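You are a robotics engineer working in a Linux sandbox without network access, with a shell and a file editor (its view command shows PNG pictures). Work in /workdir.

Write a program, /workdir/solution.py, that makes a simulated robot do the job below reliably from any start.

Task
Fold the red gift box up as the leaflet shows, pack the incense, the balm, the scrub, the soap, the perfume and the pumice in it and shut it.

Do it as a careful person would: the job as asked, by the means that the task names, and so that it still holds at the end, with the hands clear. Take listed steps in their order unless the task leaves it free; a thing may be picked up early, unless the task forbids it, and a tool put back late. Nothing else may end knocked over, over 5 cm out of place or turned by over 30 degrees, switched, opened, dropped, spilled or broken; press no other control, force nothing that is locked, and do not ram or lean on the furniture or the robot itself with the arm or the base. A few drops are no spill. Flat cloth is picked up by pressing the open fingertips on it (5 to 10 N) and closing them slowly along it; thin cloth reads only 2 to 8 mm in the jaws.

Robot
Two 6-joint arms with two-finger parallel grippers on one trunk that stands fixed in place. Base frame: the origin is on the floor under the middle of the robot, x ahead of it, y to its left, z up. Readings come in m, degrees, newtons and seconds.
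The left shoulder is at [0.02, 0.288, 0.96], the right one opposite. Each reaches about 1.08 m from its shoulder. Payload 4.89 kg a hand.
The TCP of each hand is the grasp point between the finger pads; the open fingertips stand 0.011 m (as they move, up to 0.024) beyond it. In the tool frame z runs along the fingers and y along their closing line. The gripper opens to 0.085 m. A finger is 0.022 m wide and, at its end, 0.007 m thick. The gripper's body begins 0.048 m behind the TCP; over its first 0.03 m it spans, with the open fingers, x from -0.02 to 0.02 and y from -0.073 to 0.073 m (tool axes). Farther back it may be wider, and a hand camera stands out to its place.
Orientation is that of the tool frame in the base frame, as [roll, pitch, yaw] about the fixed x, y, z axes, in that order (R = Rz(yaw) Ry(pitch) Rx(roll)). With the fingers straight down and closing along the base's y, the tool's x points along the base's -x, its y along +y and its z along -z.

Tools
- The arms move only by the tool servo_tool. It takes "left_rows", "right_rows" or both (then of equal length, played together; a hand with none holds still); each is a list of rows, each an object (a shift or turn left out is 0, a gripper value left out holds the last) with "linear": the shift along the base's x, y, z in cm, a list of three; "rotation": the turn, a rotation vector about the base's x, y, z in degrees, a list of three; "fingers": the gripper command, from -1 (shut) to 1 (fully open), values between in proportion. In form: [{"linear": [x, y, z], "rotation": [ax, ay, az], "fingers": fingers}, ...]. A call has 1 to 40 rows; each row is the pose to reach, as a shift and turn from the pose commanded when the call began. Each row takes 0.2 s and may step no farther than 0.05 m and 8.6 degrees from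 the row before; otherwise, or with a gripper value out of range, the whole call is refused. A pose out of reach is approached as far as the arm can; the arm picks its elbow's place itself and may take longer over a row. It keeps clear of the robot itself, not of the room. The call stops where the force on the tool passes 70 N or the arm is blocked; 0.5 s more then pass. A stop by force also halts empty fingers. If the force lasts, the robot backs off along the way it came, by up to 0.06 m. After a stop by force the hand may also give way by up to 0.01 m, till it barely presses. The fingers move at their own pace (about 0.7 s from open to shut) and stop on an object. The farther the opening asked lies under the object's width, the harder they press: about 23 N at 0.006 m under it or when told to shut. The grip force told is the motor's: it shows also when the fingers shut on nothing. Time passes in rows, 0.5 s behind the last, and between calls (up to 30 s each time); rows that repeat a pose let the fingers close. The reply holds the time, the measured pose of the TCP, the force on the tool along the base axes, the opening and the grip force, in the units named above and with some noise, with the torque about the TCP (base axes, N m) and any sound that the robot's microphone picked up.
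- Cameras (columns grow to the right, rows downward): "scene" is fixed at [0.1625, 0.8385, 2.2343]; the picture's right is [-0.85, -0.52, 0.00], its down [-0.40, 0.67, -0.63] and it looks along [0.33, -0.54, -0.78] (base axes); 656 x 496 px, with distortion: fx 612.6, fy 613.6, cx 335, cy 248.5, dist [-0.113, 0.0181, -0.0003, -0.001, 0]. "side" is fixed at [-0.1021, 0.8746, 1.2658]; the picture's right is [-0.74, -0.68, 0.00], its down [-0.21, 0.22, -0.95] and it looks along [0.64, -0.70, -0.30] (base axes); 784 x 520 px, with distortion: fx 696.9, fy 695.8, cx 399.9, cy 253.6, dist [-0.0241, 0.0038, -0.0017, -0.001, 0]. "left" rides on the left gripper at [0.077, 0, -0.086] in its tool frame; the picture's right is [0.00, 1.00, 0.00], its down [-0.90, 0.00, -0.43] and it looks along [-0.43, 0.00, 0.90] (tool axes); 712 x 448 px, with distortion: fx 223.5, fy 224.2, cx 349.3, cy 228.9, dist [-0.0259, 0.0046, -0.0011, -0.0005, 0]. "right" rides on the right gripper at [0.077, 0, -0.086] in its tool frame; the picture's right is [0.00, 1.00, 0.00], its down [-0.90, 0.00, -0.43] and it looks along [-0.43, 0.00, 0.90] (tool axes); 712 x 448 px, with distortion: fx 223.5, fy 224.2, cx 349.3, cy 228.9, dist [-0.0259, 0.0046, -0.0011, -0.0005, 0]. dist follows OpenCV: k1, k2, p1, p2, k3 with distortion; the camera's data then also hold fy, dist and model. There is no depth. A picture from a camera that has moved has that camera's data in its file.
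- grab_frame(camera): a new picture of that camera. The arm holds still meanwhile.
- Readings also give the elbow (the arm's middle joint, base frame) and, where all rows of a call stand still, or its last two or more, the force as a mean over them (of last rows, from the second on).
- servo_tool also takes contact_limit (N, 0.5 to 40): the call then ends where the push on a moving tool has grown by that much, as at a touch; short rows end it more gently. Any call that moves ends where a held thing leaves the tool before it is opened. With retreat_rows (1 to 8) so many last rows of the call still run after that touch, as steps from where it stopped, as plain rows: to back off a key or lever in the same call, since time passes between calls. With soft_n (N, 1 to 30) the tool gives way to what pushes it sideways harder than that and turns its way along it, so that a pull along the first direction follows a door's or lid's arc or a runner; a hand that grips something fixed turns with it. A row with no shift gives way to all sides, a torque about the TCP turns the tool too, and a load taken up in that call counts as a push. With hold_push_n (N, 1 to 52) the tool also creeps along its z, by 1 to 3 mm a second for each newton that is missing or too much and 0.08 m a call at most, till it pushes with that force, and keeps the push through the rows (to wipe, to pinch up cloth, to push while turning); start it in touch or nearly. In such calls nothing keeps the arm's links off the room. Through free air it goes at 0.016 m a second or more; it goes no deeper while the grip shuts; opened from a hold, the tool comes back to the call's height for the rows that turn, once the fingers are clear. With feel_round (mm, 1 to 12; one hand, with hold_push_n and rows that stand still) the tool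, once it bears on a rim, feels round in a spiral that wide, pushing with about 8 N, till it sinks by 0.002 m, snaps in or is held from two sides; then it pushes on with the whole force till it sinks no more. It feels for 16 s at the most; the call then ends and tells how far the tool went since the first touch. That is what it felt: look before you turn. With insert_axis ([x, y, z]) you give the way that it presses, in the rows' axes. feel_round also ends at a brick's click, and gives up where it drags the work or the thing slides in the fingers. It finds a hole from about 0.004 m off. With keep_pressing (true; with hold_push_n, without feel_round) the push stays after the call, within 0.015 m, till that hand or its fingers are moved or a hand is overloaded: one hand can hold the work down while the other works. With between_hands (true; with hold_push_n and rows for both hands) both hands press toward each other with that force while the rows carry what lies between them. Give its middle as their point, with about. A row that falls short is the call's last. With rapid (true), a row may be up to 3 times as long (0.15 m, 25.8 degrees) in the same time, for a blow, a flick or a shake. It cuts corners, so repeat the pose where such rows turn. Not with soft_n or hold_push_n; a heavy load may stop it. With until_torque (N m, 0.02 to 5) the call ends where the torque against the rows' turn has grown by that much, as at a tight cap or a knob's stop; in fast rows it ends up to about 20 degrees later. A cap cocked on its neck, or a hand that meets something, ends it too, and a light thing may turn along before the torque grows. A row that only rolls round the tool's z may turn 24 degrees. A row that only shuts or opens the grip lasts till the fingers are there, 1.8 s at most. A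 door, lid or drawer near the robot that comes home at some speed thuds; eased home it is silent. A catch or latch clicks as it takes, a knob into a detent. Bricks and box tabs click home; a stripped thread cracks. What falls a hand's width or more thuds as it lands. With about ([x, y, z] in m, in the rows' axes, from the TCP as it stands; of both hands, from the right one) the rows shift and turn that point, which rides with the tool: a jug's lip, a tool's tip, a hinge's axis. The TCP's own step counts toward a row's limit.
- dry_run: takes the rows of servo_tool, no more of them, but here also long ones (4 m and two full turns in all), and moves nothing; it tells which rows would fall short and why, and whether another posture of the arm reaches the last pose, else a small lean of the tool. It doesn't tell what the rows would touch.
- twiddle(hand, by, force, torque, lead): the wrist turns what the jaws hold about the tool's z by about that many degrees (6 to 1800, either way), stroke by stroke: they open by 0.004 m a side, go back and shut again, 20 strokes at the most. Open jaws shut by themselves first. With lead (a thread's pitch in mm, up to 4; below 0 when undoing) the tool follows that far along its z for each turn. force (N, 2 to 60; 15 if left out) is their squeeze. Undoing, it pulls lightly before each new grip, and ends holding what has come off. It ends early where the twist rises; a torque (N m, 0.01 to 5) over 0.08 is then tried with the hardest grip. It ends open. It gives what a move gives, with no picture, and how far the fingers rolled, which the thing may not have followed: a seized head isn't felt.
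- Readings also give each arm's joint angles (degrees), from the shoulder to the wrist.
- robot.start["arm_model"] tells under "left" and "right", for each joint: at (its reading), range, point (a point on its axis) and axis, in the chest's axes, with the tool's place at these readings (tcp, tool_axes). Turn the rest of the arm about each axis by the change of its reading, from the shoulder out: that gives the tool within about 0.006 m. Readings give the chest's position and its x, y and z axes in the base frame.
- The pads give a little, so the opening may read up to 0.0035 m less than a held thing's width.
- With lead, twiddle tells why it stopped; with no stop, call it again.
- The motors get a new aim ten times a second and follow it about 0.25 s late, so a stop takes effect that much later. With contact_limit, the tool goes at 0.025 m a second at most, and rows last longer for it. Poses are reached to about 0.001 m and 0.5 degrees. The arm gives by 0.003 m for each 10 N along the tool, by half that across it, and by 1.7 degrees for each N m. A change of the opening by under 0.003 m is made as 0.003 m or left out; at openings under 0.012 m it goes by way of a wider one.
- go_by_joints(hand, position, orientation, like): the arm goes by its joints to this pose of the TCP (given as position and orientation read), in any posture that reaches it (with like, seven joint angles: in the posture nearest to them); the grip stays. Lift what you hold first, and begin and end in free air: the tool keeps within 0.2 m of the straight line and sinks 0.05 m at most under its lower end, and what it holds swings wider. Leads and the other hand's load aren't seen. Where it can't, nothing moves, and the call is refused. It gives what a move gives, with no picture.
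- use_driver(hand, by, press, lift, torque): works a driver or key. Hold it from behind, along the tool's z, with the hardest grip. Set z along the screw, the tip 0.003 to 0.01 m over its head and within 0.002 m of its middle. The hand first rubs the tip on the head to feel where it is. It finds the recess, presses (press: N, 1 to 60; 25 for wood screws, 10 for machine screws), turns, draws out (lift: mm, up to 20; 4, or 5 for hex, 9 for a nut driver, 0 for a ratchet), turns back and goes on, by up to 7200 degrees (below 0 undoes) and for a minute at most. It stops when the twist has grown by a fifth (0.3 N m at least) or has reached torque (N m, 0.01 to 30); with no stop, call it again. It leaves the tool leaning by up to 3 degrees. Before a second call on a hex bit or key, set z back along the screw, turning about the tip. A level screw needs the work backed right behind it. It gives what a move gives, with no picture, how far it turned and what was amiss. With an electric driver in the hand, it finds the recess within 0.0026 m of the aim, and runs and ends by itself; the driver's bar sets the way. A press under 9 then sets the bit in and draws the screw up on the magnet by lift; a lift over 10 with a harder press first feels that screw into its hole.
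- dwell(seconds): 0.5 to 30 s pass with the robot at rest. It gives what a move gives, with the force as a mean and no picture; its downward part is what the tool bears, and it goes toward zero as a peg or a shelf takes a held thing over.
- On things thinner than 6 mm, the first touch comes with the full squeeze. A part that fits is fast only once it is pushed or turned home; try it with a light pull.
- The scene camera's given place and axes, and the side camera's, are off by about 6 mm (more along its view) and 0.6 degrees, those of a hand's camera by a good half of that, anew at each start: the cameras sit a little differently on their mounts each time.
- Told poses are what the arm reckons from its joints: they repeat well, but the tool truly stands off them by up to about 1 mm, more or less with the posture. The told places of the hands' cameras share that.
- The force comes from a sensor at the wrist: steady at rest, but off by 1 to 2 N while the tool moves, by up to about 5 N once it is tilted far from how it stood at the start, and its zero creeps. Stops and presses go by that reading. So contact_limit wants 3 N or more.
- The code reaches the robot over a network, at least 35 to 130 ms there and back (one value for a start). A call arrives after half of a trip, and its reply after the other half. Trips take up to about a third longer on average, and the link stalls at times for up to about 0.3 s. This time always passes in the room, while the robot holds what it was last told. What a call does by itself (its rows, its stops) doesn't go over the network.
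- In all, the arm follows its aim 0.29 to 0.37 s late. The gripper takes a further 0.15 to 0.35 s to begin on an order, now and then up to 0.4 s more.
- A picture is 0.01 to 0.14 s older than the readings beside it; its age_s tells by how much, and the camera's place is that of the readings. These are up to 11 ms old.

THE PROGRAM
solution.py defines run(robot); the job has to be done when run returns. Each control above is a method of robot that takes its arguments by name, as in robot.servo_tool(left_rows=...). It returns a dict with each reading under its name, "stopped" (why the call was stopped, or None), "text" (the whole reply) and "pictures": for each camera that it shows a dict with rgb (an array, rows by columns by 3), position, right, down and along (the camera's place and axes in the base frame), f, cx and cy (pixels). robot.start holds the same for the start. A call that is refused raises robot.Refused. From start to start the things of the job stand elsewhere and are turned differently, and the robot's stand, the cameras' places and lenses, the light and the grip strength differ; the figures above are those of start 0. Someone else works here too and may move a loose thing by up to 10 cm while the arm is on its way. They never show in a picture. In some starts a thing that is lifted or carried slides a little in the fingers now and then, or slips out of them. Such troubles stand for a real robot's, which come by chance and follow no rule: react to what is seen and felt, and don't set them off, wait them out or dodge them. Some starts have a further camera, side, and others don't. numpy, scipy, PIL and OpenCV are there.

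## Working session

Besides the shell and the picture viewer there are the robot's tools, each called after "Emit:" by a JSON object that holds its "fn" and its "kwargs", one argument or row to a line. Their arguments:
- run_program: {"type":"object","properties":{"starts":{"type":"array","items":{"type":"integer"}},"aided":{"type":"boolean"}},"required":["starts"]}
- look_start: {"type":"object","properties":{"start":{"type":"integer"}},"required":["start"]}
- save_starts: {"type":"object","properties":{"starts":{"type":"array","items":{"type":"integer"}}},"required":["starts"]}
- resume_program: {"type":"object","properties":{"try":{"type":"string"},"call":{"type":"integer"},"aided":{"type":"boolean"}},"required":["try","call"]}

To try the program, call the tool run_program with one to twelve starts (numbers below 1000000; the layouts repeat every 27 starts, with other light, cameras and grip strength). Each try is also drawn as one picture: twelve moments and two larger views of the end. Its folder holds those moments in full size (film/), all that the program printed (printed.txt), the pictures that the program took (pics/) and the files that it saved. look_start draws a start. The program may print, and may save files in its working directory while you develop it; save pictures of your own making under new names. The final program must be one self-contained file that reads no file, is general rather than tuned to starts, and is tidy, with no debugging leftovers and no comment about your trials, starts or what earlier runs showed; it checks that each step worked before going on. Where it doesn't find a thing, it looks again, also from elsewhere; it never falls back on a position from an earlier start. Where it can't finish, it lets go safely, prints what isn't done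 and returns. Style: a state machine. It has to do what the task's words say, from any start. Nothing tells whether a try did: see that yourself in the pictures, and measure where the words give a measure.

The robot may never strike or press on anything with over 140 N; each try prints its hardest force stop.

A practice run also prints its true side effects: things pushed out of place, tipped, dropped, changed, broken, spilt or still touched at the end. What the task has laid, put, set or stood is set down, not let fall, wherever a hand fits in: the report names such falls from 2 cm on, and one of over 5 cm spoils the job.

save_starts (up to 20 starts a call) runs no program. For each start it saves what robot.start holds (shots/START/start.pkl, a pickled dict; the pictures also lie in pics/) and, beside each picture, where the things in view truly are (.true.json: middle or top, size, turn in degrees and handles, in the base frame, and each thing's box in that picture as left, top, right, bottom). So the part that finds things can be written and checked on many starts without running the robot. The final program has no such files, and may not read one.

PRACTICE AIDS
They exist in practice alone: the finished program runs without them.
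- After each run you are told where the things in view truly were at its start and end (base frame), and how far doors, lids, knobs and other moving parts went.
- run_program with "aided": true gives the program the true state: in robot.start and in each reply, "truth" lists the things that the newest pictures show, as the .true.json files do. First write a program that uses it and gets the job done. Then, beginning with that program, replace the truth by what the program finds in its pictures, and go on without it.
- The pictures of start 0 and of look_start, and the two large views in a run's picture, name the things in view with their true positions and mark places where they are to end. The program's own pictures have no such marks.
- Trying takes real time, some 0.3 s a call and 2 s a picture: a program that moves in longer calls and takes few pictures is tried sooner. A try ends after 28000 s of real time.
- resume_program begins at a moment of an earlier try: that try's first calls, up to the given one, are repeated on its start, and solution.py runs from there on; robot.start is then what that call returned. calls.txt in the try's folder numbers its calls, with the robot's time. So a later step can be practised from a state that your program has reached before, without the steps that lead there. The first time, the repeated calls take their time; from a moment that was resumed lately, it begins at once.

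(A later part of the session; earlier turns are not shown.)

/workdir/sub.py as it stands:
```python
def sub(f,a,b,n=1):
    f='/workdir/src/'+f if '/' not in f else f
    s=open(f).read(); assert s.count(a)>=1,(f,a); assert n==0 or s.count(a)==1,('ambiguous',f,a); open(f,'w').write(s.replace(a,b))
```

View /tmp/v.png

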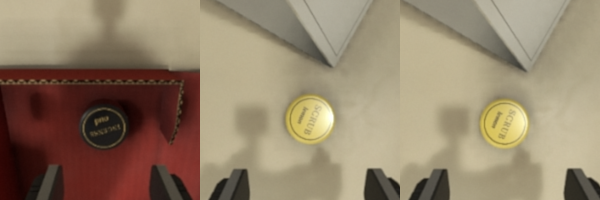

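```bash
cd /workdir && ls && wc -l src/*.py solution.py && cmp solution.py bak/solution_059.py && echo same && cat src/d_vision.py
```

```text
__pycache__
a.png
bak
dev
last.sh
lg.sh
mk.sh
old
pics
runs
shots
solution.py
src
start0
sub.py
    80 src/a_geom.py
   187 src/b_arms.py
   124 src/c_model.py
   301 src/d_vision.py
   133 src/e_scene.py
   377 src/f_fold.py
   218 src/g_pack.py
   410 src/h_job.py
    90 src/x_dev.py
  1830 solution.py
  3750 total
same


# --- Pictures ---------------------------------------------------------------------------------------------------------

RED_RATIO = 1.8  # red over green, between the card's and the table's
BLEED = 0.3  # pixels by which blur makes the card look larger


def sample(image, pixels, outside=0):
    x, y = (np.ascontiguousarray(pixels[..., i], np.float32) for i in (0, 1))
    return cv2.remap(image, x, y, cv2.INTER_LINEAR, borderValue=outside)


class View:
    """A picture and its camera. `mounts` holds how each camera truly sits: a turn and a shift in its own axes."""

    def __init__(self, camera, picture, opening, mounts):
        self.camera, self.mounts = camera, mounts
        self.position = np.array(picture["position"])
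        self.axes = np.column_stack([picture[key] for key in ("right", "down", "along")])
        self.focal = np.array([picture["f"], picture.get("fy", picture["f"])])
        self.centre = np.array([picture["cx"], picture["cy"]])
        self.distortion = picture.get("dist", np.zeros(5))
        self.rgb = cv2.GaussianBlur(picture["rgb"].astype(np.float32), (0, 0), 0.8) + 2
        y, x = (np.indices(self.rgb.shape[:2]).T - self.centre[::-1]).T / self.focal[0]
        fingers = (y > 0.135) & (np.abs(x) < (opening / 2 + 0.013) / 0.12 + 1.9 * (y - 0.135))
        self.seen = np.float32(~(fingers & (camera in HANDS)))
        r, g, b = self.rgb.transpose(2, 0, 1)
        red = (r > RED_RATIO * g) & (g < 1.6 * b) & (r > 20)
        bright = g > 0.3 * np.percentile(g, 80)
        self.evidence = np.where(red, 1, -np.float32(bright)) * self.seen  # 1: red card, -1: plainly not, 0: unknown

    def eye(self):
        return self.position + self.axes @ self.mounts[self.camera][3:]

    def project(self, points):
        """Pixels of points; those far outside the picture are kept on their side of it."""
        local = (points - self.eye()) @ self.axes @ Rotation.from_rotvec(self.mounts[self.camera][:3]).as_matrix()
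        aside = np.linalg.norm(local[..., :2], axis=-1)
        depth = np.maximum(local[..., 2], aside * (0.3 if self.camera in HANDS else 0.8))
        x, y = local[..., 0] / depth, local[..., 1] / depth
        k1, k2, p1, p2, k3 = self.distortion
        r2 = x * x + y * y
        radial = 1 + r2 * (k1 + r2 * (k2 + r2 * k3))
        bent = [x * radial + 2 * p1 * x * y + p2 * (r2 + 2 * x * x),
                y * radial + 2 * p2 * x * y + p1 * (r2 + 2 * y * y)]
        return np.stack(bent, axis=-1) * self.focal + self.centre

    def silhouette(self, corners):
        """The pixels that convex bodies cover, each given by its corners."""
        mask = np.zeros(self.seen.shape, np.uint8)
        pixels = np.int32(16 * self.project(np.vstack(corners)))
        for panel in np.split(pixels, np.cumsum([len(points) for points in corners])[:-1]):
            cv2.fillConvexPoly(mask, cv2.convexHull(panel), 1, shift=4)
        return mask

    def outline_matches(self, box, reach):
        """The model's edge points on its silhouette, their outward normals, and where red ends along these."""
        def ray(start, offsets):
            return start[:, None] + normals[:, None] * np.array(offsets)[:, None]

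        turns, points = box.placements()[0][EDGE_PANEL], box.edges()
        face, rim = (np.einsum("nij,nj->ni", turns, normals) for normals in (EDGE_FACE, EDGE_RIM))
        sight = points - self.eye()
        index = np.flatnonzero(np.sum(face * sight, axis=1) * np.sum(rim * sight, axis=1) < 0)
        pixels, along, outward = (self.project((points + 0.001 * by)[index])
                                  for by in (0, np.cross(face, rim), face + rim))
        normals = (along - pixels)[:, ::-1] * (1, -1)
        normals *= (np.sign(np.sum(normals * (outward - pixels), axis=1)) / np.linalg.norm(normals, axis=1))[:, None]
        offsets = np.arange(-reach, reach + 0.1, 0.5)
        red = sample(self.evidence, ray(pixels, offsets)) > 0.3
        ends = red[:, :-1] & ~red[:, 1:]
        end = pixels + normals * offsets[1:][np.argmin(np.where(ends, np.abs(offsets[1:]), 1e3), axis=1)][:, None]
        good = ends.any(axis=1) & (sample(self.evidence, ray(end, [-3, 4, 6])) * (1, -1, -1) > 0.9).all(axis=1)
        good &= ~sample(self.silhouette(box.corners()), ray(pixels, [3, 5])).any(axis=1)
        green = sample(self.rgb[..., 1], ray(end, np.arange(-3.25, 4.5, 0.5)))
        dark = np.clip((green[:, -1:] - green) / np.maximum(green[:, -1:] - green[:, :1], 1), 0, 1)
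        found = end + normals * (0.5 * dark.sum(axis=1, keepdims=True) - 3.5)
        return index[good], normals[good], found[good]


def overlap(box, views):
    """Red pixels under the model's silhouette, less the plainly not red ones."""
    corners = box.corners()
    return sum(np.sum(view.evidence * view.silhouette(corners)) for view in views)


def climb(box, views, strides, halvings):
    """Move the model by ever shorter strides while it covers the red better."""
    best = overlap(box, views)
    for scale in 0.5 ** np.arange(halvings):
        moved = True
        while moved:
            moved = False
            for key, sign in itertools.product(strides, (1, -1)):
                trial = box.changed({key: sign * scale * strides[key]})
                score = overlap(trial, views)
                if score > best:
                    box, best, moved = trial, score, True
    return box


def fit_outline(box, views, spreads, cameras=(), bleed_spread=0.05, reaches=(12, 6, 3, 2)):
    """Fit the model's outline to the pictures, and with it the mounts of the cameras named.

    `spreads` tells what may change and by about how much, `reaches` within how many pixels edges are sought in
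    each round. Returns the box and the number of edge points that agree."""
    mounts, start = views[0].mounts, box
    scale = np.r_[list(spreads.values()), np.tile([0.007] * 3 + [0.004] * 3, len(cameras)), bleed_spread]

    def apply(x):
        values = x * scale
        mounts.update(zip(cameras, values[len(spreads):-1].reshape(-1, 6)))
        return start.changed(dict(zip(spreads, values))), BLEED + values[-1]

    def misses(x):
        box, bleed = apply(x)
        points = box.edges()
        return np.concatenate([np.sum((view.project(points[index]) - found) * normals, axis=1) + bleed
                               for view, (index, normals, found) in zip(views, matches)])

    x = np.zeros(len(scale))
    for reach in reaches:
        matches = [view.outline_matches(apply(x)[0], reach) for view in views]
        x = least_squares(lambda x: np.r_[misses(x), 0.5 * x], x, loss="cauchy", f_scale=reach / 4, max_nfev=12).x
    return apply(x)[0], int(np.sum(np.abs(misses(x)) < 0.6 * reach))


class Grid:
    """A level patch of the room, seen from above: rows run along x, columns along y."""

    def __init__(self, low, high, cell):
        self.cell = cell
        self.xy = np.stack(np.meshgrid(*(np.arange(a, b, cell) for a, b in zip(low, high)), indexing="ij"), axis=-1)

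    def pixels(self, view, z):
        return view.project(np.dstack([self.xy, np.full(self.xy.shape[:2], z)]))


def find_blank(views, table):
    """The flat blank, from the largest red patch on the table."""
    grid = Grid((0.4, -0.8), (1.3, 0.8), 0.005)
    red = sum(sample(view.evidence, grid.pixels(view, table)) for view in views) > 0.5
    count, labels, stats, _ = cv2.connectedComponentsWithStats(np.uint8(red))
    if count < 2:
        raise Trouble("the blank is not in sight")
    patch = grid.xy[labels == 1 + np.argmax(stats[1:, cv2.CC_STAT_AREA])]
    length = np.linalg.eigh(np.cov(patch.T))[1][:, 1]
    trials = []
    for way in (length, -length):
        box = Box(np.r_[patch.mean(axis=0) - 0.055 * way, table], np.degrees(np.arctan2(way[1], way[0])))
        box = climb(box, views, {"x": 0.02, "y": 0.02, "z": 0.02, "heading": 6}, 3)
        trials.append(fit_outline(box, views, {"x": 0.02, "y": 0.02, "z": 0.02, "heading": 5}, bleed_spread=0.5))
    box, agreeing = max(trials, key=lambda trial: trial[1])
    if agreeing < 80:
        raise Trouble("the red patch doesn't look like the blank")
    return box


class Table:
    """The table top: its height, its front edge's x and its two ends' y."""

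    def __init__(self, views, box):
        self.z = box.origin[2]
        grid = Grid((0.4, -1.0), (1.0, 1.0), 0.002)
        x, y = grid.xy[:, 0, 0], grid.xy[0, :, 1]
        plans = []
        for view in views:
            pixels = grid.pixels(view, self.z)
            clear = sample(view.seen * (cv2.dilate(view.evidence, np.ones((9, 9))) < 0.5), pixels) > 0.99
            plans.append(np.where(clear[..., None], np.log(sample(view.rgb, pixels) + 1), np.nan))
        inside = x < box.origin[0]
        self.edge = self.first_step([plan[inside][::-1, np.abs(y) < 0.45] for plan in plans], x[inside][::-1])
        self.ends = []
        for sign in (-1, 1):
            outer = np.flatnonzero(sign * y > 0.4)[::sign]
            sideways = [plan[x > self.edge + 0.01][:, outer].swapaxes(0, 1) for plan in plans]
            self.ends.append(self.first_step(sideways, y[outer]))

    def corners(self):
        """Two opposite corners of the part that things are sought on."""
        return (self.edge, self.ends[0]), (self.edge + 0.6, self.ends[1])

    @staticmethod
    def first_step(plans, places):
        """Where, going through the rows, the colour first changes along most of a row."""
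        change = np.linalg.norm(np.concatenate([plan[6:] - plan[:-6] for plan in plans], axis=1), axis=2)
        strength = np.array([np.nanpercentile(row, 40) if np.isfinite(row).sum() > 120 else 0 for row in change])
        first = np.flatnonzero(strength > np.clip(0.5 * strength.max(), 0.06, 0.19))
        if not len(first):
            raise Trouble("the table's edge is not in sight")
        near = slice(first[0], first[0] + 8)
        return np.average(places[3:-3][near], weights=strength[near] ** 3)


Kind = namedtuple("Kind", "length width height hue")  # hue: log red/green and log blue/green against the table's
KINDS = {"incense": Kind(0.045, 0.045, 0.022, None),
         "balm": Kind(0.045, 0.045, 0.022, (-0.35, -0.07)),
         "scrub": Kind(0.045, 0.045, 0.022, (0.04, -0.56)),
         "soap": Kind(0.052, 0.036, 0.020, (0.29, 0.16)),
         "perfume": Kind(0.058, 0.028, 0.022, (0.07, 0.44)),
         "pumice": Kind(0.050, 0.034, 0.019, (-0.05, 0.09))}
GREYS = ("incense", "pumice")
Item = namedtuple("Item", "name p yaw score")  # p: the middle of its underside; yaw: of its length


def is_tin(name):
    return KINDS[name].length == KINDS[name].width


class Colours:
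    """Which pixels of a view have an item's colour, and which show bare ground. Labels and glare count as pumice."""

    def __init__(self, view, table, box):
        self.view = view
        log = np.log(view.rgb)
        hue = log[..., [0, 2]] - log[..., 1:2]
        top = Grid((table.edge, table.ends[0]), (table.edge + 0.4, table.ends[1]), 0.004).pixels(view, table.z)
        plain = sample(hue, top)[sample(view.evidence, top) < -0.99]
        hue -= np.median(plain, axis=0) if len(plain) else 0
        near = np.float32((np.abs(hue).max(axis=2) < 0.07) & (view.evidence < 0))[..., None]
        hue -= cv2.blur(hue * near, (101, 101)) / (cv2.blur(near, (101, 101))[..., None] + 0.02)
        brightness = cv2.medianBlur(np.uint8(view.rgb[..., 0].clip(0, 255)), 5)
        around = cv2.morphologyEx(brightness, cv2.MORPH_CLOSE, np.ones((91, 91)))
        dark = view.rgb[..., 0] < 0.5 * around
        card = (view.evidence > 0) & (cv2.dilate(view.silhouette(box.corners()), np.ones((15, 15))) > 0)
        self.masks = {"incense": dark & (np.abs(hue).max(axis=2) < 0.25)}
        for name, kind in list(KINDS.items())[1:]:
            size, (a, b) = np.linalg.norm(kind.hue), unit(kind.hue)
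            toward, aside = hue @ (a, b), np.abs(hue @ (-b, a))
            self.masks[name] = (toward > 0.5 * size) & (toward < 1.8 * size + 0.05) & (aside < 0.05 + 0.2 * toward)
        tray = view.silhouette([box.tray()]) > 0
        coloured = np.any([self.masks[name] for name in KINDS if name not in GREYS], axis=0)
        grey = tray & ~coloured & (view.rgb[..., 0] < 1.6 * view.rgb[..., 1])
        for name in GREYS:
            self.masks[name] = np.where(tray, grey, self.masks[name])
        table_top = (np.abs(hue).max(axis=2) < 0.15) & ~self.masks["pumice"]
        self.masks["bare"] = np.where(tray, ~grey, table_top | card)
        self.dark = dark & ~tray

    def plan(self, mask, grid, z):
        """A mask laid on a level; NaN where the camera doesn't see."""
        pixels = grid.pixels(self.view, z)
        return np.where(sample(self.view.seen, pixels) > 0.99, sample(np.float32(mask), pixels), np.nan)

    def match(self, name, grid, z, yaws):
        """How well the item's top and the bare ground around it match, for each yaw and cell."""
        kind, masks = KINDS[name], self.masks
        body, top = (np.nan_to_num(self.plan(mask, grid, z + kind.height))
                     for mask in (masks[name], masks[name] | masks["pumice"]))
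        lettering = np.ones((int(0.0025 / grid.cell) * 2 + 1,) * 2)
        body, top = (cv2.morphologyEx(plan, cv2.MORPH_CLOSE, lettering) for plan in (body, top))
        ground = masks["bare"] & ~masks[name] & ~(self.dark & (name == "incense"))
        bare = np.nan_to_num(np.fmax(self.plan(ground, grid, z), self.plan(ground, grid, z + kind.height)), nan=0.5)
        half = int(0.045 / grid.cell)
        x, y = np.mgrid[-half:half + 1, -half:half + 1] * grid.cell

        def mean(image, depth):
            kernel = np.float32(np.clip(depth / grid.cell + 0.5, 0, 1))
            return cv2.filter2D(image, -1, kernel / kernel.sum(), borderType=cv2.BORDER_CONSTANT).clip(0, 1)

        scores = []
        for c, s in map(cs, yaws):
            along, across = np.abs(x * c + y * s), np.abs(y * c - x * s)
            if is_tin(name):
                depth = unlabelled = kind.width / 2 - np.hypot(x, y)
            else:
                depth = np.minimum(kind.length / 2 - along, kind.width / 2 - across)
                unlabelled = np.minimum(depth, across - 0.3 * kind.width)
            around = mean(bare, np.minimum(-depth, depth + 0.008))
            scores.append(around ** 2 * mean(top, depth) * np.sqrt(mean(body, unlabelled)))
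        return np.array(scores)


def find_item(name, colours, low, high, z, taken=()):
    """The best match for an item between two corners, away from places that are taken. Steep views count most."""
    def within(grid, low, high):
        return ((grid.xy > low) & (grid.xy < high)).all(axis=2)

    grid = Grid(np.subtract(low, 0.045), np.add(high, 0.045), 0.002)
    yaws = [0] if is_tin(name) else np.arange(0, 180, 12)
    scores, weights = [], []
    for seen in colours:
        down = seen.view.eye()[2] - z
        steep = down ** 2 / (down ** 2 + np.sum((grid.xy - seen.view.eye()[:2]) ** 2, axis=2))
        in_view = cv2.erode(sample(seen.view.seen, grid.pixels(seen.view, z + 0.02)), np.ones((15, 15))) > 0.99
        weights.append(steep ** 2 * in_view)
        scores.append(seen.match(name, grid, z, yaws))
    votes = [weight * cv2.dilate(score.max(axis=0), np.ones((7, 7))) for weight, score in zip(weights, scores)]
    total = sum(votes) / (sum(weights) + 0.02) * within(grid, low, high)
    for place in taken:
        total *= np.linalg.norm(grid.xy - place[:2], axis=2) > 0.027
    cell = np.unravel_index(np.argmax(total), total.shape)
    best = np.argmax([vote[cell] for vote in votes])
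    near = scores[best] * within(grid, grid.xy[cell] - 0.007, grid.xy[cell] + 0.007)
    k, i, j = np.unravel_index(np.argmax(near), near.shape)
    place, yaws = grid.xy[i, j], [0] if is_tin(name) else yaws[k] + np.arange(-9, 10, 1.5)
    grid = Grid(place - 0.049, place + 0.049, 0.0007)
    near = colours[best].match(name, grid, z, yaws) * within(grid, place - 0.004, place + 0.004)
    k, i, j = np.unravel_index(np.argmax(near), near.shape)
    return Item(name, np.r_[grid.xy[i, j], z], yaws[k], total[cell])
```

```bash
cd /workdir && cat src/e_scene.py && cat dev/t38.py && cat dev/t37.py
```

```text
# --- The scene --------------------------------------------------------------------------------------------------------

# Viewpoints: x, |y|, height over the table and lean of a hand. The first of each pair takes in the front edge.
OVERVIEW, FAR_VIEW = (0.72, 0.30, 0.42, 10), (0.96, 0.30, 0.25, 20)
VIEW_PAIRS = (OVERVIEW, (0.80, 0.19, 0.36, 10)), ((0.68, 0.22, 0.44, 5), (0.84, 0.34, 0.34, 0))


def overview_pose(hand, viewpoint, table):
    """A pose from which a hand's camera looks over its half of the table."""
    x, y, height, lean = viewpoint
    c, s = cs(lean)
    place = np.array([x, y if hand == "left" else -y, table + height])
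    return Pose(place, tool_axes(-UP * c + AHEAD * s, -AHEAD), 0.0)


class Scene:
    """What the cameras have shown: the table, the box, the items and whatever else stands about."""

    def __init__(self, robot, arms):
        self.robot, self.arms = robot, arms
        self.mounts = {camera: np.zeros(6) for camera in HANDS + ("scene",)}
        self.table = self.box = self.clutter = None
        self.items = {}
        self.fallen = set()  # the items that have slipped from the fingers; they may lie on a side or on another
        self.missed = set()  # the items that a close look has failed to make out
        self.locked = ()  # the panels that the tabs hold fast
        self.rocks = False  # whether the box may rest on its lid
        self.calibrated = self.folded = False

    def view(self, camera):
        picture = self.robot.grab_frame(camera=camera)["pictures"][camera]
        return View(camera, picture, self.arms.measured(camera).w if camera in HANDS else 0.0, self.mounts)

    def track(self, views, doubted=(), least=30):
        """Find the box again, and the angles of panels that may be anywhere. Returns how far the box has moved."""
        def with_angles(box):
            ranges = [np.arange(0, 97 if "wall" in name else 111, 6 * len(doubted)) - box.angles[name]
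                      for name in doubted]
            trials = [box.changed(dict(zip(doubted, changes))) for changes in itertools.product(*ranges)]
            best = climb(max(trials, key=lambda trial: overlap(trial, views)), views, dict.fromkeys(doubted, 6), 2)
            if overlap(best, views) > overlap(box, views) + 40:
                box = best
            bent = {name: 4 if name in doubted else 0.5
                    for name, angle in box.angles.items() if angle > 5 and name not in self.locked}
            return fit_outline(box, views, {"x": 0.01, "y": 0.01, "heading": 2, **bent}, reaches=reaches)

        reaches = (12, 6, 3, 2) if self.calibrated else (12, 8, 6)
        postures = [self.box.bent(rest) for rest in (ON_FLOOR, ON_LID)] if self.rocks else [self.box]
        pairs = [(posture, climb(posture, views, {"x": 0.02, "y": 0.02, "heading": 5}, 3)) for posture in postures]
        before, moved = max(pairs, key=lambda pair: overlap(pair[1], views))
        box, agreeing = max(with_angles(before), with_angles(moved), key=lambda trial: trial[1])
        if agreeing < least:
            raise Trouble("the box's outline is not where the red is")
        self.box = Box(box.origin, box.heading, {**before.angles, **{name: box.angles[name] for name in doubted}})
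        return max(np.linalg.norm(box.at(0, v) - before.at(0, v)) for v in (-FLOOR_V, FLAP_V))

    def level(self, point):
        """The height that an item at this place stands on."""
        return self.table.z + CARD * self.box.covers(point)

    def search(self, name, colours, low, high):
        """The best match for an item between two corners, beside the others or, if it fell, on top of one."""
        others = [other for other in self.items.values() if other.name != name]
        level = self.level(np.r_[np.add(low, high) / 2, 0])
        item = find_item(name, colours, low, high, level, [other.p for other in others])
        found = [item._replace(p=np.append(item.p[:2], self.level(item.p)))]
        for other in others if name in self.fallen else ():
            if self.box.covers(other.p) and not {name, other.name} <= set(GREYS):
                top = other.p[2] + KINDS[other.name].height
                found.append(find_item(name, colours, other.p[:2] - 0.022, other.p[:2] + 0.022, top))
        return max(found, key=lambda match: match.score)

    def find_items(self, views, names):
        """Look for items all over the table, the most striking colours first, and note what else stands there.

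        One that has fallen is sought near where it fell: first as it should look, and last as it may have landed."""
        table = self.table
        colours = [Colours(view, table, self.box) for view in views]
        last = {name: self.items.pop(name).p[:2] for name in names if name in self.items}
        for name in sorted(names, key=GREYS.__contains__):
            looks = [(table.corners(), 0.3)]
            if name in self.fallen and name in last:
                near = last[name] - 0.15, last[name] + 0.15
                looks = [(near, 0.3), *looks, (near, 0.12)]
            for area, least in looks:
                item = self.search(name, colours, *area)
                if item.score > least:
                    self.items[name] = item
                    break
            else:
                raise Trouble("the %s is not in sight" % name)
        grid = Grid(*table.corners(), 0.005)
        free = sum(np.nan_to_num(seen.plan(seen.masks["bare"] & ~seen.dark, grid, table.z))
                   for seen in colours if seen.view.camera in HANDS)
        taken = np.uint8(free < 0.5)
        for item in self.items.values():
            taken[np.linalg.norm(grid.xy - item.p[:2], axis=2) < 0.036] = 0
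        self.clutter = grid.xy[cv2.morphologyEx(taken, cv2.MORPH_OPEN, np.ones((5, 5))) > 0]

    def sight(self, hand, name):
        """Find an item again with the camera of the hand that hovers over it; None if it isn't there."""
        item, colours = self.items[name], Colours(self.view(hand), self.table, self.box)
        for reach, least in ((0.03, 0.55), (0.13, 0.25 if name in self.fallen | self.missed else 0.45)):
            found = self.search(name, [colours], item.p[:2] - reach, item.p[:2] + reach)
            if found.score > least:
                self.items[name] = found
                return found
        self.missed.add(name)
        return None

    def strays(self, views):
        """The items that are plainly seen outside the box."""
        colours = [Colours(view, self.table, self.box) for view in views]
        found = [self.search(name, colours, *self.table.corners()) for name in KINDS]
        return [item.name for item in found if item.score > 0.55 and not self.box.covers(item.p)]

    def obstacles(self, without, box):
        """Points on everything but one item that a hand could run into."""
        edges = box.edges()
        points = [edges[edges[:, 2] > self.table.z + 0.006]]
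        points += [item_rim(item) for item in self.items.values() if item.name != without]
        points += [np.c_[self.clutter, np.full(len(self.clutter), self.table.z + z)] for z in (0.015, 0.04, 0.07)]
        return np.vstack(points)


def item_rim(item):
    """Points round the top of an item."""
    kind, (c, s) = KINDS[item.name], cs(np.arange(0, 360, 7.5))
    rim = np.c_[c, s] if is_tin(item.name) else np.clip(np.sqrt(2) * np.c_[c, s], -1, 1)
    rim = np.c_[rim * (kind.length / 2, kind.width / 2), np.full(len(c), kind.height)]
    return item.p + rim @ turn(UP, item.yaw).T
from lib import *
import os
from multiprocessing import Pool
def probe(d):
    n=int(d.split('start')[1]); T=shot_truth(n)
    fs=sorted(f for f in glob.glob(d+'/pics/*.png') if not os.path.basename(f).startswith('000'))[:5]
    if 'scene' not in fs[4]: fs[4]=d+'/pics/000_scene.png'
    m=newmounts(); V=[loadview(f,m) for f in fs]
    box=find_blank(V[:2],0.75); box.origin[2]=0.74; box=fit_outline(box,V[:4],{"x":.01,"y":.01,"heading":2},reaches=(12,8,6))[0]
    table=Table(V[:4],box); C=[Colours(v,table,box) for v in V]; out={}
    for name in NAMES:
        p=np.array(T[name]['centre'][:2]); others=[np.array(T[k]['centre']) for k in KINDS if k!=name]
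        it=find_item(name,C,p-.03,p+.03,.74)
        false=find_item(name,C,*table.corners(),.74,others+[p+(a,b) for a in (-.015,.015) for b in (-.015,.015)]) if FALSE else it
        out[name]=(it.score,np.linalg.norm(it.p[:2]-p),false.score)
    return n,out
NAMES=sys.argv[1].split(','); FALSE=len(sys.argv)>2
D=sorted(glob.glob('/workdir/runs/05[156]_start*')+glob.glob('/workdir/runs/060_start*'))
R=Pool(4).map(probe,D)
for name in NAMES:
    print(name,'low',[(n,'%.2f'%o[name][0]) for n,o in sorted(R,key=lambda r:r[1][name][0])[:4]],'med %.2f'%np.median([o[name][0] for n,o in R]),'maxerr %.3f'%max(o[name][1] for n,o in R),*(['false',[(n,'%.2f'%o[name][2]) for n,o in sorted(R,key=lambda r:-r[1][name][2])[:2]]] if FALSE else []))
from lib import *
d='/workdir/runs/060_start240/pics/'
fs=('002_left','003_right','014_left','015_right','016_scene')
m=newmounts(); V=[loadview(d+f+'.png',m) for f in fs]
box=find_blank(V[:2],.75); box.origin[2]=.74; box=fit_outline(box,V[:4],{"x":.01,"y":.01,"heading":2},reaches=(12,8,6))[0]; table=Table(V[:4],box); print(vars(table))
p=np.array([.634,.177]); ims=[]
for f,v in zip(fs,V):
    c=Colours(v,table,box); it=find_item('scrub',[c],p-.04,p+.04,.74)
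    x,y=np.int32(v.project(np.r_[p,.762])); 
    if not (25<x<v.rgb.shape[1]-25 and 25<y<v.rgb.shape[0]-25): print(f,'off',x,y); continue
    L=np.log(v.rgb); H=L[...,[0,2]]-L[...,1:2]; tx,ty=np.int32(v.project(np.r_[p+(0.03,0.05),.74]))
    print(f,'%.2f'%it.score,'rel hue',(np.median(H[y-4:y+5,x-4:x+5].reshape(-1,2),axis=0)-H[ty-2:ty+3,tx-2:tx+3].mean((0,1))).round(2),v.rgb[y,x].round(),v.rgb[ty,tx].round())
    s=(slice(y-25,y+25),slice(x-25,x+25))
    a=np.uint8(v.rgb.clip(0,255))[s][:,:,::-1]; k=np.dstack([np.uint8(k[s])*255 for k in (c.masks['pumice'],c.masks['bare'],c.masks['scrub'])]); ims.append(cv2.resize(np.vstack([a,k]),None,fx=3,fy=3,interpolation=0))
cv2.imwrite('/tmp/v.png',np.hstack(ims))
```

```bash
cd /workdir/dev && export OMP_NUM_THREADS=1 OPENBLAS_NUM_THREADS=1 && python t37.py && cat lib.py && cat ../src/h_job.py
```

```text
{'z': np.float64(0.74), 'edge': np.float64(0.5784998455902081), 'ends': [np.float64(-0.6544787164438213), np.float64(0.5487981307159542)]}
002_left 0.12 rel hue [-0.   -0.25] [257. 257. 176.] [256. 256. 224.]
003_right 0.31 rel hue [ 0.01 -0.26] [220. 197. 127.] [215. 195. 163.]
014_left off 337 5
015_right off 611 10
016_scene 0.67 rel hue [ 0.04 -0.5 ] [212. 183.  85.] [223. 202. 163.]
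import sys,glob,json,time
sys.path.insert(0,'/workdir/dev')
from base import loadcam
for f in sorted(glob.glob('/workdir/src/[a-h]_*.py')): exec(compile(open(f).read(),f,'exec'))
np.set_printoptions(precision=4,suppress=True,linewidth=200)
def newmounts(): return {c:np.zeros(6) for c in ('left','right','scene','side')}
def loadview(f,mounts,opening=0.0): return View(f[:-4].split('_')[-1],loadcam(f),opening,mounts)
def shot_truth(s):
    T={}
    for f in glob.glob(f'/workdir/shots/{s%27}/pics/*.true.json'):
        d=json.load(open(f))
        for t in (d if isinstance(d,list) else d['things']): T[t['name'].replace('red gift box ','').replace('red gift ','')]=t
    return T
PIV={'right side':(.1015,0),'left side':(-.1015,0),'right front ear':(.1266,-.0783),'left front ear':(-.1266,-.0783),'right back ear':(.1266,.0783),'left back ear':(-.1266,.0783),'front wall':(0,-.0815),'wall top':(0,-.1306),'inner wall':(0,-.1374),'back wall':(0,.0815),'lid':(0,.1305),'lid flap':(0,.2835),'right lid wing':(.097,.2072),'left lid wing':(-.097,.2072)}
def true_box(T):
    b=T['box']; a=np.radians(b['yaw']); c=np.array(b['centre'][:2])
    N=[n for n in PIV if n in T and T[n]['pivot'][2]<0.7445]
    P=np.array([(0,0)]+[PIV[n] for n in N]); Q=np.array([c]+[T[n]['pivot'][:2] for n in N])
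    res=lambda x: np.r_[(P@turn(UP,np.degrees(x[2]))[:2,:2].T+x[:2]-Q).ravel(),0.06*(x[2]-a)]
    x=least_squares(res,np.r_[c,a]).x
    return Box([x[0],x[1],0.74],np.degrees(x[2])+90)
def draw(view,box,reach=3,k=2):
    im=cv2.resize(np.uint8(np.clip(view.rgb[:,:,::-1],0,255)),None,fx=k,fy=k,interpolation=cv2.INTER_CUBIC)
    for c in box.corners():
        cv2.polylines(im,[cv2.convexHull(np.int32(16*((view.project(c)+0.5)*k-0.5)))],True,(255,200,0),1,cv2.LINE_AA,4)
    for p in view.outline_matches(box,reach)[2]: cv2.circle(im,tuple(np.int32(16*((p+0.5)*k-0.5))),24,(0,255,0),-1,cv2.LINE_AA,4)
    return im
S12=(0,1,4,7,8,9,14,16,19,20,24,26)
import pickle
def load_state(f):
    st=pickle.load(open(f,'rb')); m=newmounts(); m.update(st['mounts']); tab=Table.__new__(Table); vars(tab).update(st['table'])
    return m,tab,Box(*st['box']),{k:Item(*v) for k,v in st['items'].items()}
class FakeRobot:
    Refused=RuntimeError
    def __init__(s,model):
        s.start=pickle.load(open('/workdir/shots/0/start.pkl','rb')); s.start['arm_model']=model
def load_job(f):
    st=pickle.load(open(f,'rb')); job=Job(FakeRobot(st['model'])); sc=job.scene
    m,sc.table,sc.box,sc.items=load_state(f); sc.mounts.update(m); sc.clutter=st['clutter']; sc.locked=st['locked']; job.packed=st['packed']; job.resume=st['resume']; sc.calibrated=st['resume']!='calibrate'; sc.rocks=st.get('rocks',False); sc.folded=st.get('folded',st['resume'] in ('pack','shut'))
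    return job


# --- The job ----------------------------------------------------------------------------------------------------------

TABLE_HEIGHT = 0.75  # a usual one, for the first look
TRIES = 4
# How the panels stand when the box is ready to be packed.
FOLDED = {**{name: 90 for name in PANELS if not name.endswith(("tab", "lid"))}, **ON_FLOOR, "flap": 50}
STATES = {"survey": "finding the box and the six things",
          "clear": "moving things out of the box's way",
          "align": "sliding the box to where it is worked on",
          "calibrate": "measuring the blank",
          "far_side": "folding up the far side",
          "near_side": "folding up the near side",
          "back_ears": "folding in the back ears",
          "front_ears": "folding in the front ears",
          "front_wall": "raising the front wall",
          "lock": "locking the inner wall",
          "back_wall": "raising the back wall",
          "far_wing": "folding in the lid's far wing",
          "near_wing": "folding in the lid's near wing",
          "flap": "folding in the lid's flap",
          "tray_down": "standing the box on its floor again",
          "pack": "packing the six things",
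          "inspect": "checking that nothing is left out",
          "shut": "shutting the lid"}


class Job:
    """The state machine: each state is a method that checks its own result and returns the next state."""

    def __init__(self, robot):
        self.arms = Arms(robot)
        self.scene = Scene(robot, self.arms)
        self.folder, self.packer = Folder(self.arms, self.scene), Packer(self.arms, self.scene)
        self.troubles = (Trouble, robot.Refused, ValueError, cv2.error)  # the last two: nothing to fit in a picture
        self.failures = Counter()  # each state's, since it last worked
        self.visits, self.packed = Counter(), []
        self.resume = "calibrate"  # the state that follows a survey
        self.fresh = False  # whether the hands have stayed above the box since the last look

    box = property(lambda self: self.scene.box)

    def run(self, state="survey"):
        while state:
            try:
                self.visits[state] += 1
                following = getattr(self, state)()
                self.failures[state] = 0
            except self.troubles as trouble:
                following = self.after_trouble(state, trouble)
            state = following

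    def after_trouble(self, state, trouble):
        """Let go, and tell the state to go on with: the same again, a new survey, or none."""
        print("Trouble in %s: %s" % (STATES[state], trouble))
        self.failures[state] += 1
        worn_out = self.failures[state] >= TRIES * (2 if state in ("clear", "pack") else 1)
        if not any(self.tries_to_withdraw() for _ in range(TRIES)) or worn_out:
            names = list(STATES)
            pending = [STATES[name] for name in names[names.index(self.resume if state in names[:3] else state):]]
            print("Not done: %s. Packed: %s." % ("; ".join(pending), ", ".join(self.packed) or "nothing"))
            return None
        if isinstance(trouble, Astray) or state in ("pack", "inspect"):
            self.resume = "pack" if self.scene.folded and self.loose_items() else state
            return "survey"
        return "survey" if state == "clear" else state

    def tries_to_withdraw(self):
        try:
            self.withdraw()
        except self.troubles as trouble:
            print("Trouble in letting go: %s" % trouble)
            return False
        return True

    def withdraw(self):
        """Put back what is held, open fingers that pinch card, and rise clear of everything."""
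        arms = self.arms
        arms.pressing.clear()
        self.fresh = False
        if self.packer.held:
            self.packer.put_back()
        for hand in HANDS:
            arms.sync(hand)
            if arms.measured(hand).w > arms.aim[hand].w + 0.002:
                arms.grip(hand, arms.measured(hand).w + 0.012)
            if self.scene.box and arms.aim[hand].p[2] < self.folder.safe_level():
                arms.touch(hand, UP * (self.folder.safe_level() - arms.aim[hand].p[2]), limit=30, step=0.01)
        apart = (arms.aim["left"].p - arms.aim["right"].p) * (1, 1, 0)
        if np.linalg.norm(apart) < 0.25:
            ways = {"left": 0.06 * unit(apart), "right": -0.06 * unit(apart)}
            arms.move_both({hand: [shifted(arms.aim[hand], way)] for hand, way in ways.items()})

    # Looking

    def overview(self, viewpoint=OVERVIEW):
        """A picture from each hand, high over the table."""
        level = self.scene.table.z if self.scene.table else TABLE_HEIGHT
        poses = {hand: overview_pose(hand, viewpoint, level) for hand in HANDS}
        paths = {hand: self.arms.way_over(hand, pose, pose.p[2] - 0.1) for hand, pose in poses.items()}
        self.arms.move_both(paths, rest=3)
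        self.fresh = False
        return [self.scene.view(hand) for hand in HANDS]

    def locate(self, doubted=()):
        """Find the box again from above, and the angles of the panels named."""
        if self.scene.folded:
            views = self.overview()
        else:
            views = self.folder.views_from({hand: self.folder.lookout(hand) for hand in HANDS})
        self.scene.track(views, doubted)
        self.fresh = True

    def along_edge(self, inset, angles):
        """A box that lies along the table's front edge, with the middle of its floor `inset` from it."""
        table, sign = self.scene.table, -np.sign(self.box.V[1])
        return Box([table.edge + inset, 0.04 * sign, table.z], -90 * sign, angles)

    def work_place(self):
        """Along the table's front edge, with the near flaps beyond it; once it is folded, wholly on the table."""
        return self.along_edge(0.12 if self.scene.folded else 0.052, self.box.angles)

    def is_placed(self, tolerance):
        goal, folded = self.work_place(), self.scene.folded
        misses = [np.abs(self.box.at(0, v) - goal.at(0, v))[:2] for v in (-FLOOR_V, FLOOR_V if folded else FLAP_V)]
        return (np.max(misses, axis=0) < tolerance * np.array([1.5 if folded else 1, 2])).all()

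    def begin(self, *doubted):
        """Every step on the box starts from a fresh look, with both hands above it."""
        if not self.fresh:
            self.locate(doubted)
        self.fresh = False
        if not self.is_placed(0.02 if self.scene.rocks or self.scene.folded else 0.012):
            raise Astray("the box lies away from its place")

    def check(self, **expected):
        """Look whether panels stand as they should: each is given with its likely, least and greatest angle."""
        expected = {name.replace("_", " "): angles for name, angles in expected.items()}
        self.box.angles.update({name: angles[0] for name, angles in expected.items()})
        self.locate(expected)
        for name, (_, least, most) in expected.items():
            if not least <= self.box.angles[name] <= most:
                raise Trouble("the %s stands at %.0f degrees" % (name, self.box.angles[name]))

    def in_the_way(self, item, margin=0.0):
        """Whether an item lies where the box slides along, or where the fingers work round it."""
        box, goal, rim = self.box, self.work_place(), item_rim(item)
        u, v, _ = goal.local(rim).T
        if not self.scene.folded and ((u > -0.195 - margin) & (v > -0.232 - margin) & (v < 0.37 + margin)).any():
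            return True
        gaps = []
        for t in np.linspace(0, 1, 9):
            heading = box.heading + t * (goal.heading - box.heading)
            moved = Box(box.origin + t * (goal.origin - box.origin), heading, box.angles)
            hulls = [cv2.convexHull(np.float32(panel[:, :2])) for panel in moved.corners()]
            gaps.append(min(-cv2.pointPolygonTest(hull, tuple(item.p[:2]), True) for hull in hulls))
        reach = np.linalg.norm((rim - item.p)[:, :2], axis=1).max() + 0.015 + margin
        return min(gaps) < (reach if margin else min(reach, gaps[0] - 0.002))

    def loose_items(self):
        return [name for name in KINDS if name not in self.packed]

    def is_handy(self, item):
        """Whether an item can be taken upright when the box stands ready to be packed."""
        box = self.along_edge(0.12, self.box.angles if self.scene.folded else {**self.box.angles, **FOLDED})
        return self.packer.grasp_for(item, box, upright=True) is not None

    def blocking_items(self):
        """The items that lie in the way, and those that are easier to get at before the lid stands up."""
        def is_awkward(item):
            return not self.scene.folded and not self.is_handy(item) and self.packer.grasp_for(item, self.box)

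        items = [self.scene.items[name] for name in self.loose_items()]
        items = [item for item in items if not (self.scene.folded and self.box.covers(item.p))]
        return [item.name for item in items if self.in_the_way(item) or is_awkward(item)]

    # States

    def survey(self):
        """Find the box, the table's edges and the loose items; further tries look from other places."""
        scene, again, misses = self.scene, self.failures["survey"], self.failures["clear"] + self.failures["pack"]
        first, second = VIEW_PAIRS[(again + misses // 2) % 2]
        views = self.overview(first)
        if self.resume == "calibrate" and (again or not scene.table):
            scene.box, scene.table = find_blank(views, TABLE_HEIGHT), None
            self.box.origin[2] = self.folder.feel_table()
        scene.track(views)
        views += self.overview(second)
        if scene.track(views[2:]) > 0.03:
            raise Trouble("the box has moved")
        scene.table = scene.table or Table(views, self.box)
        if again or misses:
            views += self.overview(FAR_VIEW)
        scene.find_items(views + [scene.view("scene")], self.loose_items())
        return "clear" if self.blocking_items() else "align"

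    def clear(self):
        if self.visits["clear"] > 3 * TRIES:
            raise Trouble("things keep lying in the way")
        for name in self.blocking_items():
            grasp, room = self.packer.hover(name)
            self.shift_item(name, grasp, room)
        return "survey"

    def shift_item(self, name, grasp, room):
        spot = self.packer.spot_for(name, grasp, self.in_the_way, self.is_handy)
        self.packer.take(name, grasp, room)
        self.packer.set_down(spot, grasp)

    def align(self):
        for _ in range(8):
            if self.is_placed(0.007):
                return self.resume
            (self.folder.tow if self.scene.locked else self.folder.drag)(self.work_place())
            self.locate()
        raise Trouble("the box doesn't follow the fingers")

    def calibrate(self):
        """Opposed views of the flat blank tell how the hands' cameras sit."""
        scene, views = self.scene, []
        for spin, u, z in ((90, -0.06, 0.12), (180, 0.04, 0.14), (-50, 0.07, 0.20), (0, 0, 0.17)):
            views += self.folder.views_from({hand: self.folder.lookout(hand, spin, u, z) for hand in HANDS})
        spreads = {"x": 0.01, "y": 0.01, "heading": 2}
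        scene.box, agreeing = fit_outline(self.box, views, spreads, HANDS, bleed_spread=0.5)
        if agreeing < 0.8 * sum(len(view.outline_matches(self.box, 12)[0]) for view in views):
            raise Trouble("the views of the blank don't agree")
        table = Table(self.overview(), self.box)
        if abs(table.edge - scene.table.edge) < 0.015:
            scene.table.edge = table.edge
        scene.calibrated, self.resume = True, "far_side"
        self.locate()
        return "align"

    def far_side(self):
        self.begin("far side")
        folder = self.folder
        folder.hold(folder.back, 0.03, 0.0, toward=35, lean=30)
        box = self.box
        flap = Flap(box.at(-FLOOR_U, -0.035, CARD / 2), -box.U, WALL, -box.V, box.U)
        folder.fold_flat(folder.front, flap, box.angles["far side"], 150, 0.0025)
        folder.let_go(folder.back)
        self.check(far_side=(76, 60, 100))
        return "near_side"

    def near_side(self):
        self.begin("near side")
        folder = self.folder
        folder.hold(folder.back, -0.02, 0.02)
        box = self.box
        flap = Flap(box.at(FLOOR_U, -0.03, CARD / 2), box.U, WALL, -box.V, box.U, 0.0)
        folder.fold_overhang(folder.front, flap, 157)
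        folder.let_go(folder.back)
        self.check(near_side=(78, 60, 100))
        return "back_ears"

    def fold_ears(self, end, hand, holder, sv):
        """Fold in the two ears at one end of the sides; `sv` is the sign of that end's v."""
        ears = {"far %s ear" % end: -1, "near %s ear" % end: 1}
        self.begin(*ears)
        self.folder.hold(holder, 0.0, -sv * 0.105, force=20)
        for name, su in ears.items():
            if self.box.angles[name] < 70:
                self.folder.fold_ear(hand, su, sv)
        self.folder.let_go(holder)
        self.check(**dict.fromkeys(ears, (88, 70, 110)))

    def back_ears(self):
        self.fold_ears("back", self.folder.back, self.folder.front, 1)
        return "front_ears"

    def front_ears(self):
        self.fold_ears("front", self.folder.front, self.folder.back, -1)
        return "front_wall"

    def front_wall(self):
        self.begin("front wall")
        folder = self.folder
        folder.hold(folder.back, 0.0, 0.03)
        box = self.box
        flap = Flap(box.at(0, -FLOOR_V, CARD / 2), -box.V, WALL + WALL_TOP + INNER_WALL, box.U, -box.V)
        folder.fold_flat(folder.front, flap, box.angles["front wall"], 96, 0.002)
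        folder.let_go(folder.back)
        self.check(front_wall=(44, 30, 85))
        return "lock"

    def lock(self):
        """With both sides pushed upright, the front wall is rolled over their ears and its tabs are pressed home."""
        self.begin("front wall")
        folder = self.folder
        folder.hold_side(folder.back)
        box = self.box
        near_side = Flap(box.at(FLOOR_U, -0.03, CARD / 2), box.U, WALL, -box.V, box.U, 0.0)
        folder.fold_flat(folder.front, near_side, 70, 90, 0.002)
        box.angles.update({"wall top": 38, "inner wall": 20})
        self.arms.clicks = 0
        folder.roll_front(folder.front)
        folder.seat_tabs(folder.back, folder.front)
        if not self.arms.clicks:
            raise Trouble("the tabs didn't click home")
        self.scene.locked = ("front wall", "wall top", "inner wall", "far side", "near side",
                             "far front ear", "near front ear")
        box.angles.update(dict.fromkeys(self.scene.locked, 90.0))
        return "back_wall"

    def back_wall(self):
        self.begin("back wall")
        folder = self.folder
        folder.hold(folder.front, 0.0, 0.03)
        box, end = self.box, FLAP_V + FLAP
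        u = max(0.068, box.at(0, end)[0] - self.scene.table.edge + 0.016)
        flap = Flap(box.at(u, FLOOR_V, CARD / 2), box.V, end - FLOOR_V, box.U, box.V, 0.0)
        folder.fold_overhang(folder.back, flap, 96, lean=20, standoff=0.03)
        folder.let_go(folder.front)
        self.check(back_wall=(33, 22, 50))
        self.scene.rocks = True
        return "far_wing"

    def far_wing(self):
        self.begin("far wing")
        folder = self.folder
        folder.hold_lid(0.02, 0.1865, toward=35, lean=30)
        box = self.box
        flap = Flap(box.at(-WING_U, 0.2215, CARD / 2), -box.U, WING, box.V, box.U)
        folder.fold_flat(folder.back, flap, box.angles["far wing"], 178, 0.0025)
        folder.free_lid()
        self.check(far_wing=(92, 82, 110))
        return "near_wing"

    def near_wing(self):
        self.begin("near wing")
        folder = self.folder
        folder.hold_lid(-0.02, 0.18)
        box = self.box
        flap = Flap(box.at(WING_U, 0.2215, CARD / 2), box.U, WING, box.V, box.U, 0.0)
        folder.fold_overhang(folder.back, flap, 178)
        folder.free_lid()
        self.check(near_wing=(92, 82, 110))
        return "flap"

    def flap(self):
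        self.begin("flap")
        folder = self.folder
        folder.hold_lid(-0.02, 0.18)
        box = self.box
        flap = Flap(box.at(-0.02, FLAP_V, CARD / 2), box.V, FLAP, box.U, box.V)
        folder.fold_flat(folder.back, flap, box.angles["flap"], 100, 0.003)
        folder.free_lid()
        self.check(flap=(51, 25, 75))
        return "tray_down"

    def tray_down(self):
        self.begin()
        if self.box.angles["floor"]:
            self.folder.lower_tray()
        self.check(back_wall=(32, 15, 50))
        self.scene.rocks, self.scene.folded, self.resume = False, True, "pack"
        return "survey"

    def pack(self):
        """The next item goes into the box. One that has fallen into it and can't be got at is left as it lies."""
        name = self.loose_items()[0]
        self.begin()
        if self.failures["pack"] < TRIES or not self.box.covers(self.scene.items[name].p):
            self.stow(name)
        self.packed.append(name)
        return "pack" if self.loose_items() else "inspect"

    def stow(self, name):
        """Lay an item in its slot, by way of a handier place if need be, until the hand's camera sees it there."""
        packer, scene = self.packer, self.scene
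        for _ in range(TRIES):
            grasp, room = packer.hover(name)
            if is_inside(self.box, scene.items[name], 0.002):
                return
            slot = packer.slot_for(name, grasp) if grasp.upright else None
            if not slot:
                self.shift_item(name, grasp, room)
                continue
            packer.take(name, grasp, room)
            packer.set_down(slot, grasp)
            item = scene.sight(grasp.hand, name)
            if item and is_inside(self.box, item, 0.004):
                return
        raise Trouble("the %s is not in the box" % name)

    def inspect(self):
        """Nothing may be left on the table when the lid is shut."""
        views = self.overview()
        self.scene.track(views)
        strays = self.scene.strays(views)
        self.packed = [name for name in self.packed if name not in strays]
        if strays:
            raise Trouble("the %s lies outside the box" % " and the ".join(strays))
        return "shut"

    def shut(self):
        self.begin("back wall", "lid")
        folder = self.folder
        if self.box.angles["back wall"] + self.box.angles["lid"] < 150:
            folder.swing_lid(folder.back, folder.front)
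        folder.tuck(folder.front, folder.back)
        self.box.angles.update({"back wall": 87, "flap": 87})
        self.check(lid=(92, 80, 102))
        print("Done: the box is folded, packed and shut.")
        return None


def run(robot):
    Job(robot).run()
```

View /tmp/v.png

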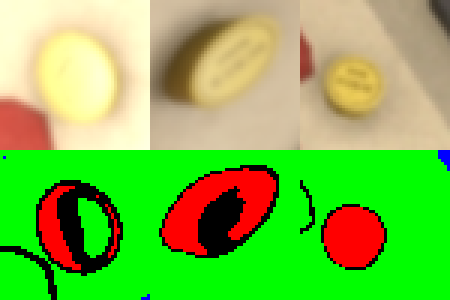

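```bash
cd /workdir && python - <<'E'
from sub import sub
sub('src/d_vision.py',"""            self.masks[name] = (toward > 0.5 * size) & (toward < 1.8 * size + 0.05) & (aside < 0.05 + 0.2 * toward)
""","""            palest = min(0.5 * size, 0.16)  # the lamp's sheen washes strong colours out
            self.masks[name] = (toward > palest) & (toward < 1.8 * size + 0.05) & (aside < 0.05 + 0.2 * toward)
""")
E
cd dev && export OMP_NUM_THREADS=1 OPENBLAS_NUM_THREADS=1 && python t37.py && time python t38.py balm,scrub,soap,perfume f
```

```text
{'z': np.float64(0.74), 'edge': np.float64(0.5784998455902081), 'ends': [np.float64(-0.6544787164438213), np.float64(0.5487981307159542)]}
002_left 0.44 rel hue [-0.   -0.25] [257. 257. 176.] [256. 256. 224.]
003_right 0.84 rel hue [ 0.01 -0.26] [220. 197. 127.] [215. 195. 163.]
014_left off 337 5
015_right off 611 10
016_scene 0.71 rel hue [ 0.04 -0.5 ] [212. 183.  85.] [223. 202. 163.]
balm low [(221, '0.63'), (238, '0.64'), (131, '0.66'), (129, '0.67')] med 0.85 maxerr 0.012 false [(241, '0.17'), (227, '0.15')]
scrub low [(240, '0.48'), (223, '0.59'), (238, '0.62'), (230, '0.63')] med 0.74 maxerr 0.017 false [(241, '0.21'), (217, '0.19')]
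soap low [(241, '0.46'), (219, '0.52'), (222, '0.54'), (242, '0.58')] med 0.73 maxerr 0.013 false [(230, '0.29'), (225, '0.27')]
perfume low [(233, '0.51'), (240, '0.53'), (230, '0.54'), (216, '0.54')] med 0.65 maxerr 0.011 false [(133, '0.41'), (223, '0.41')]
real	3m24.368s
user	6m18.175s
sys	0m15.826s
```

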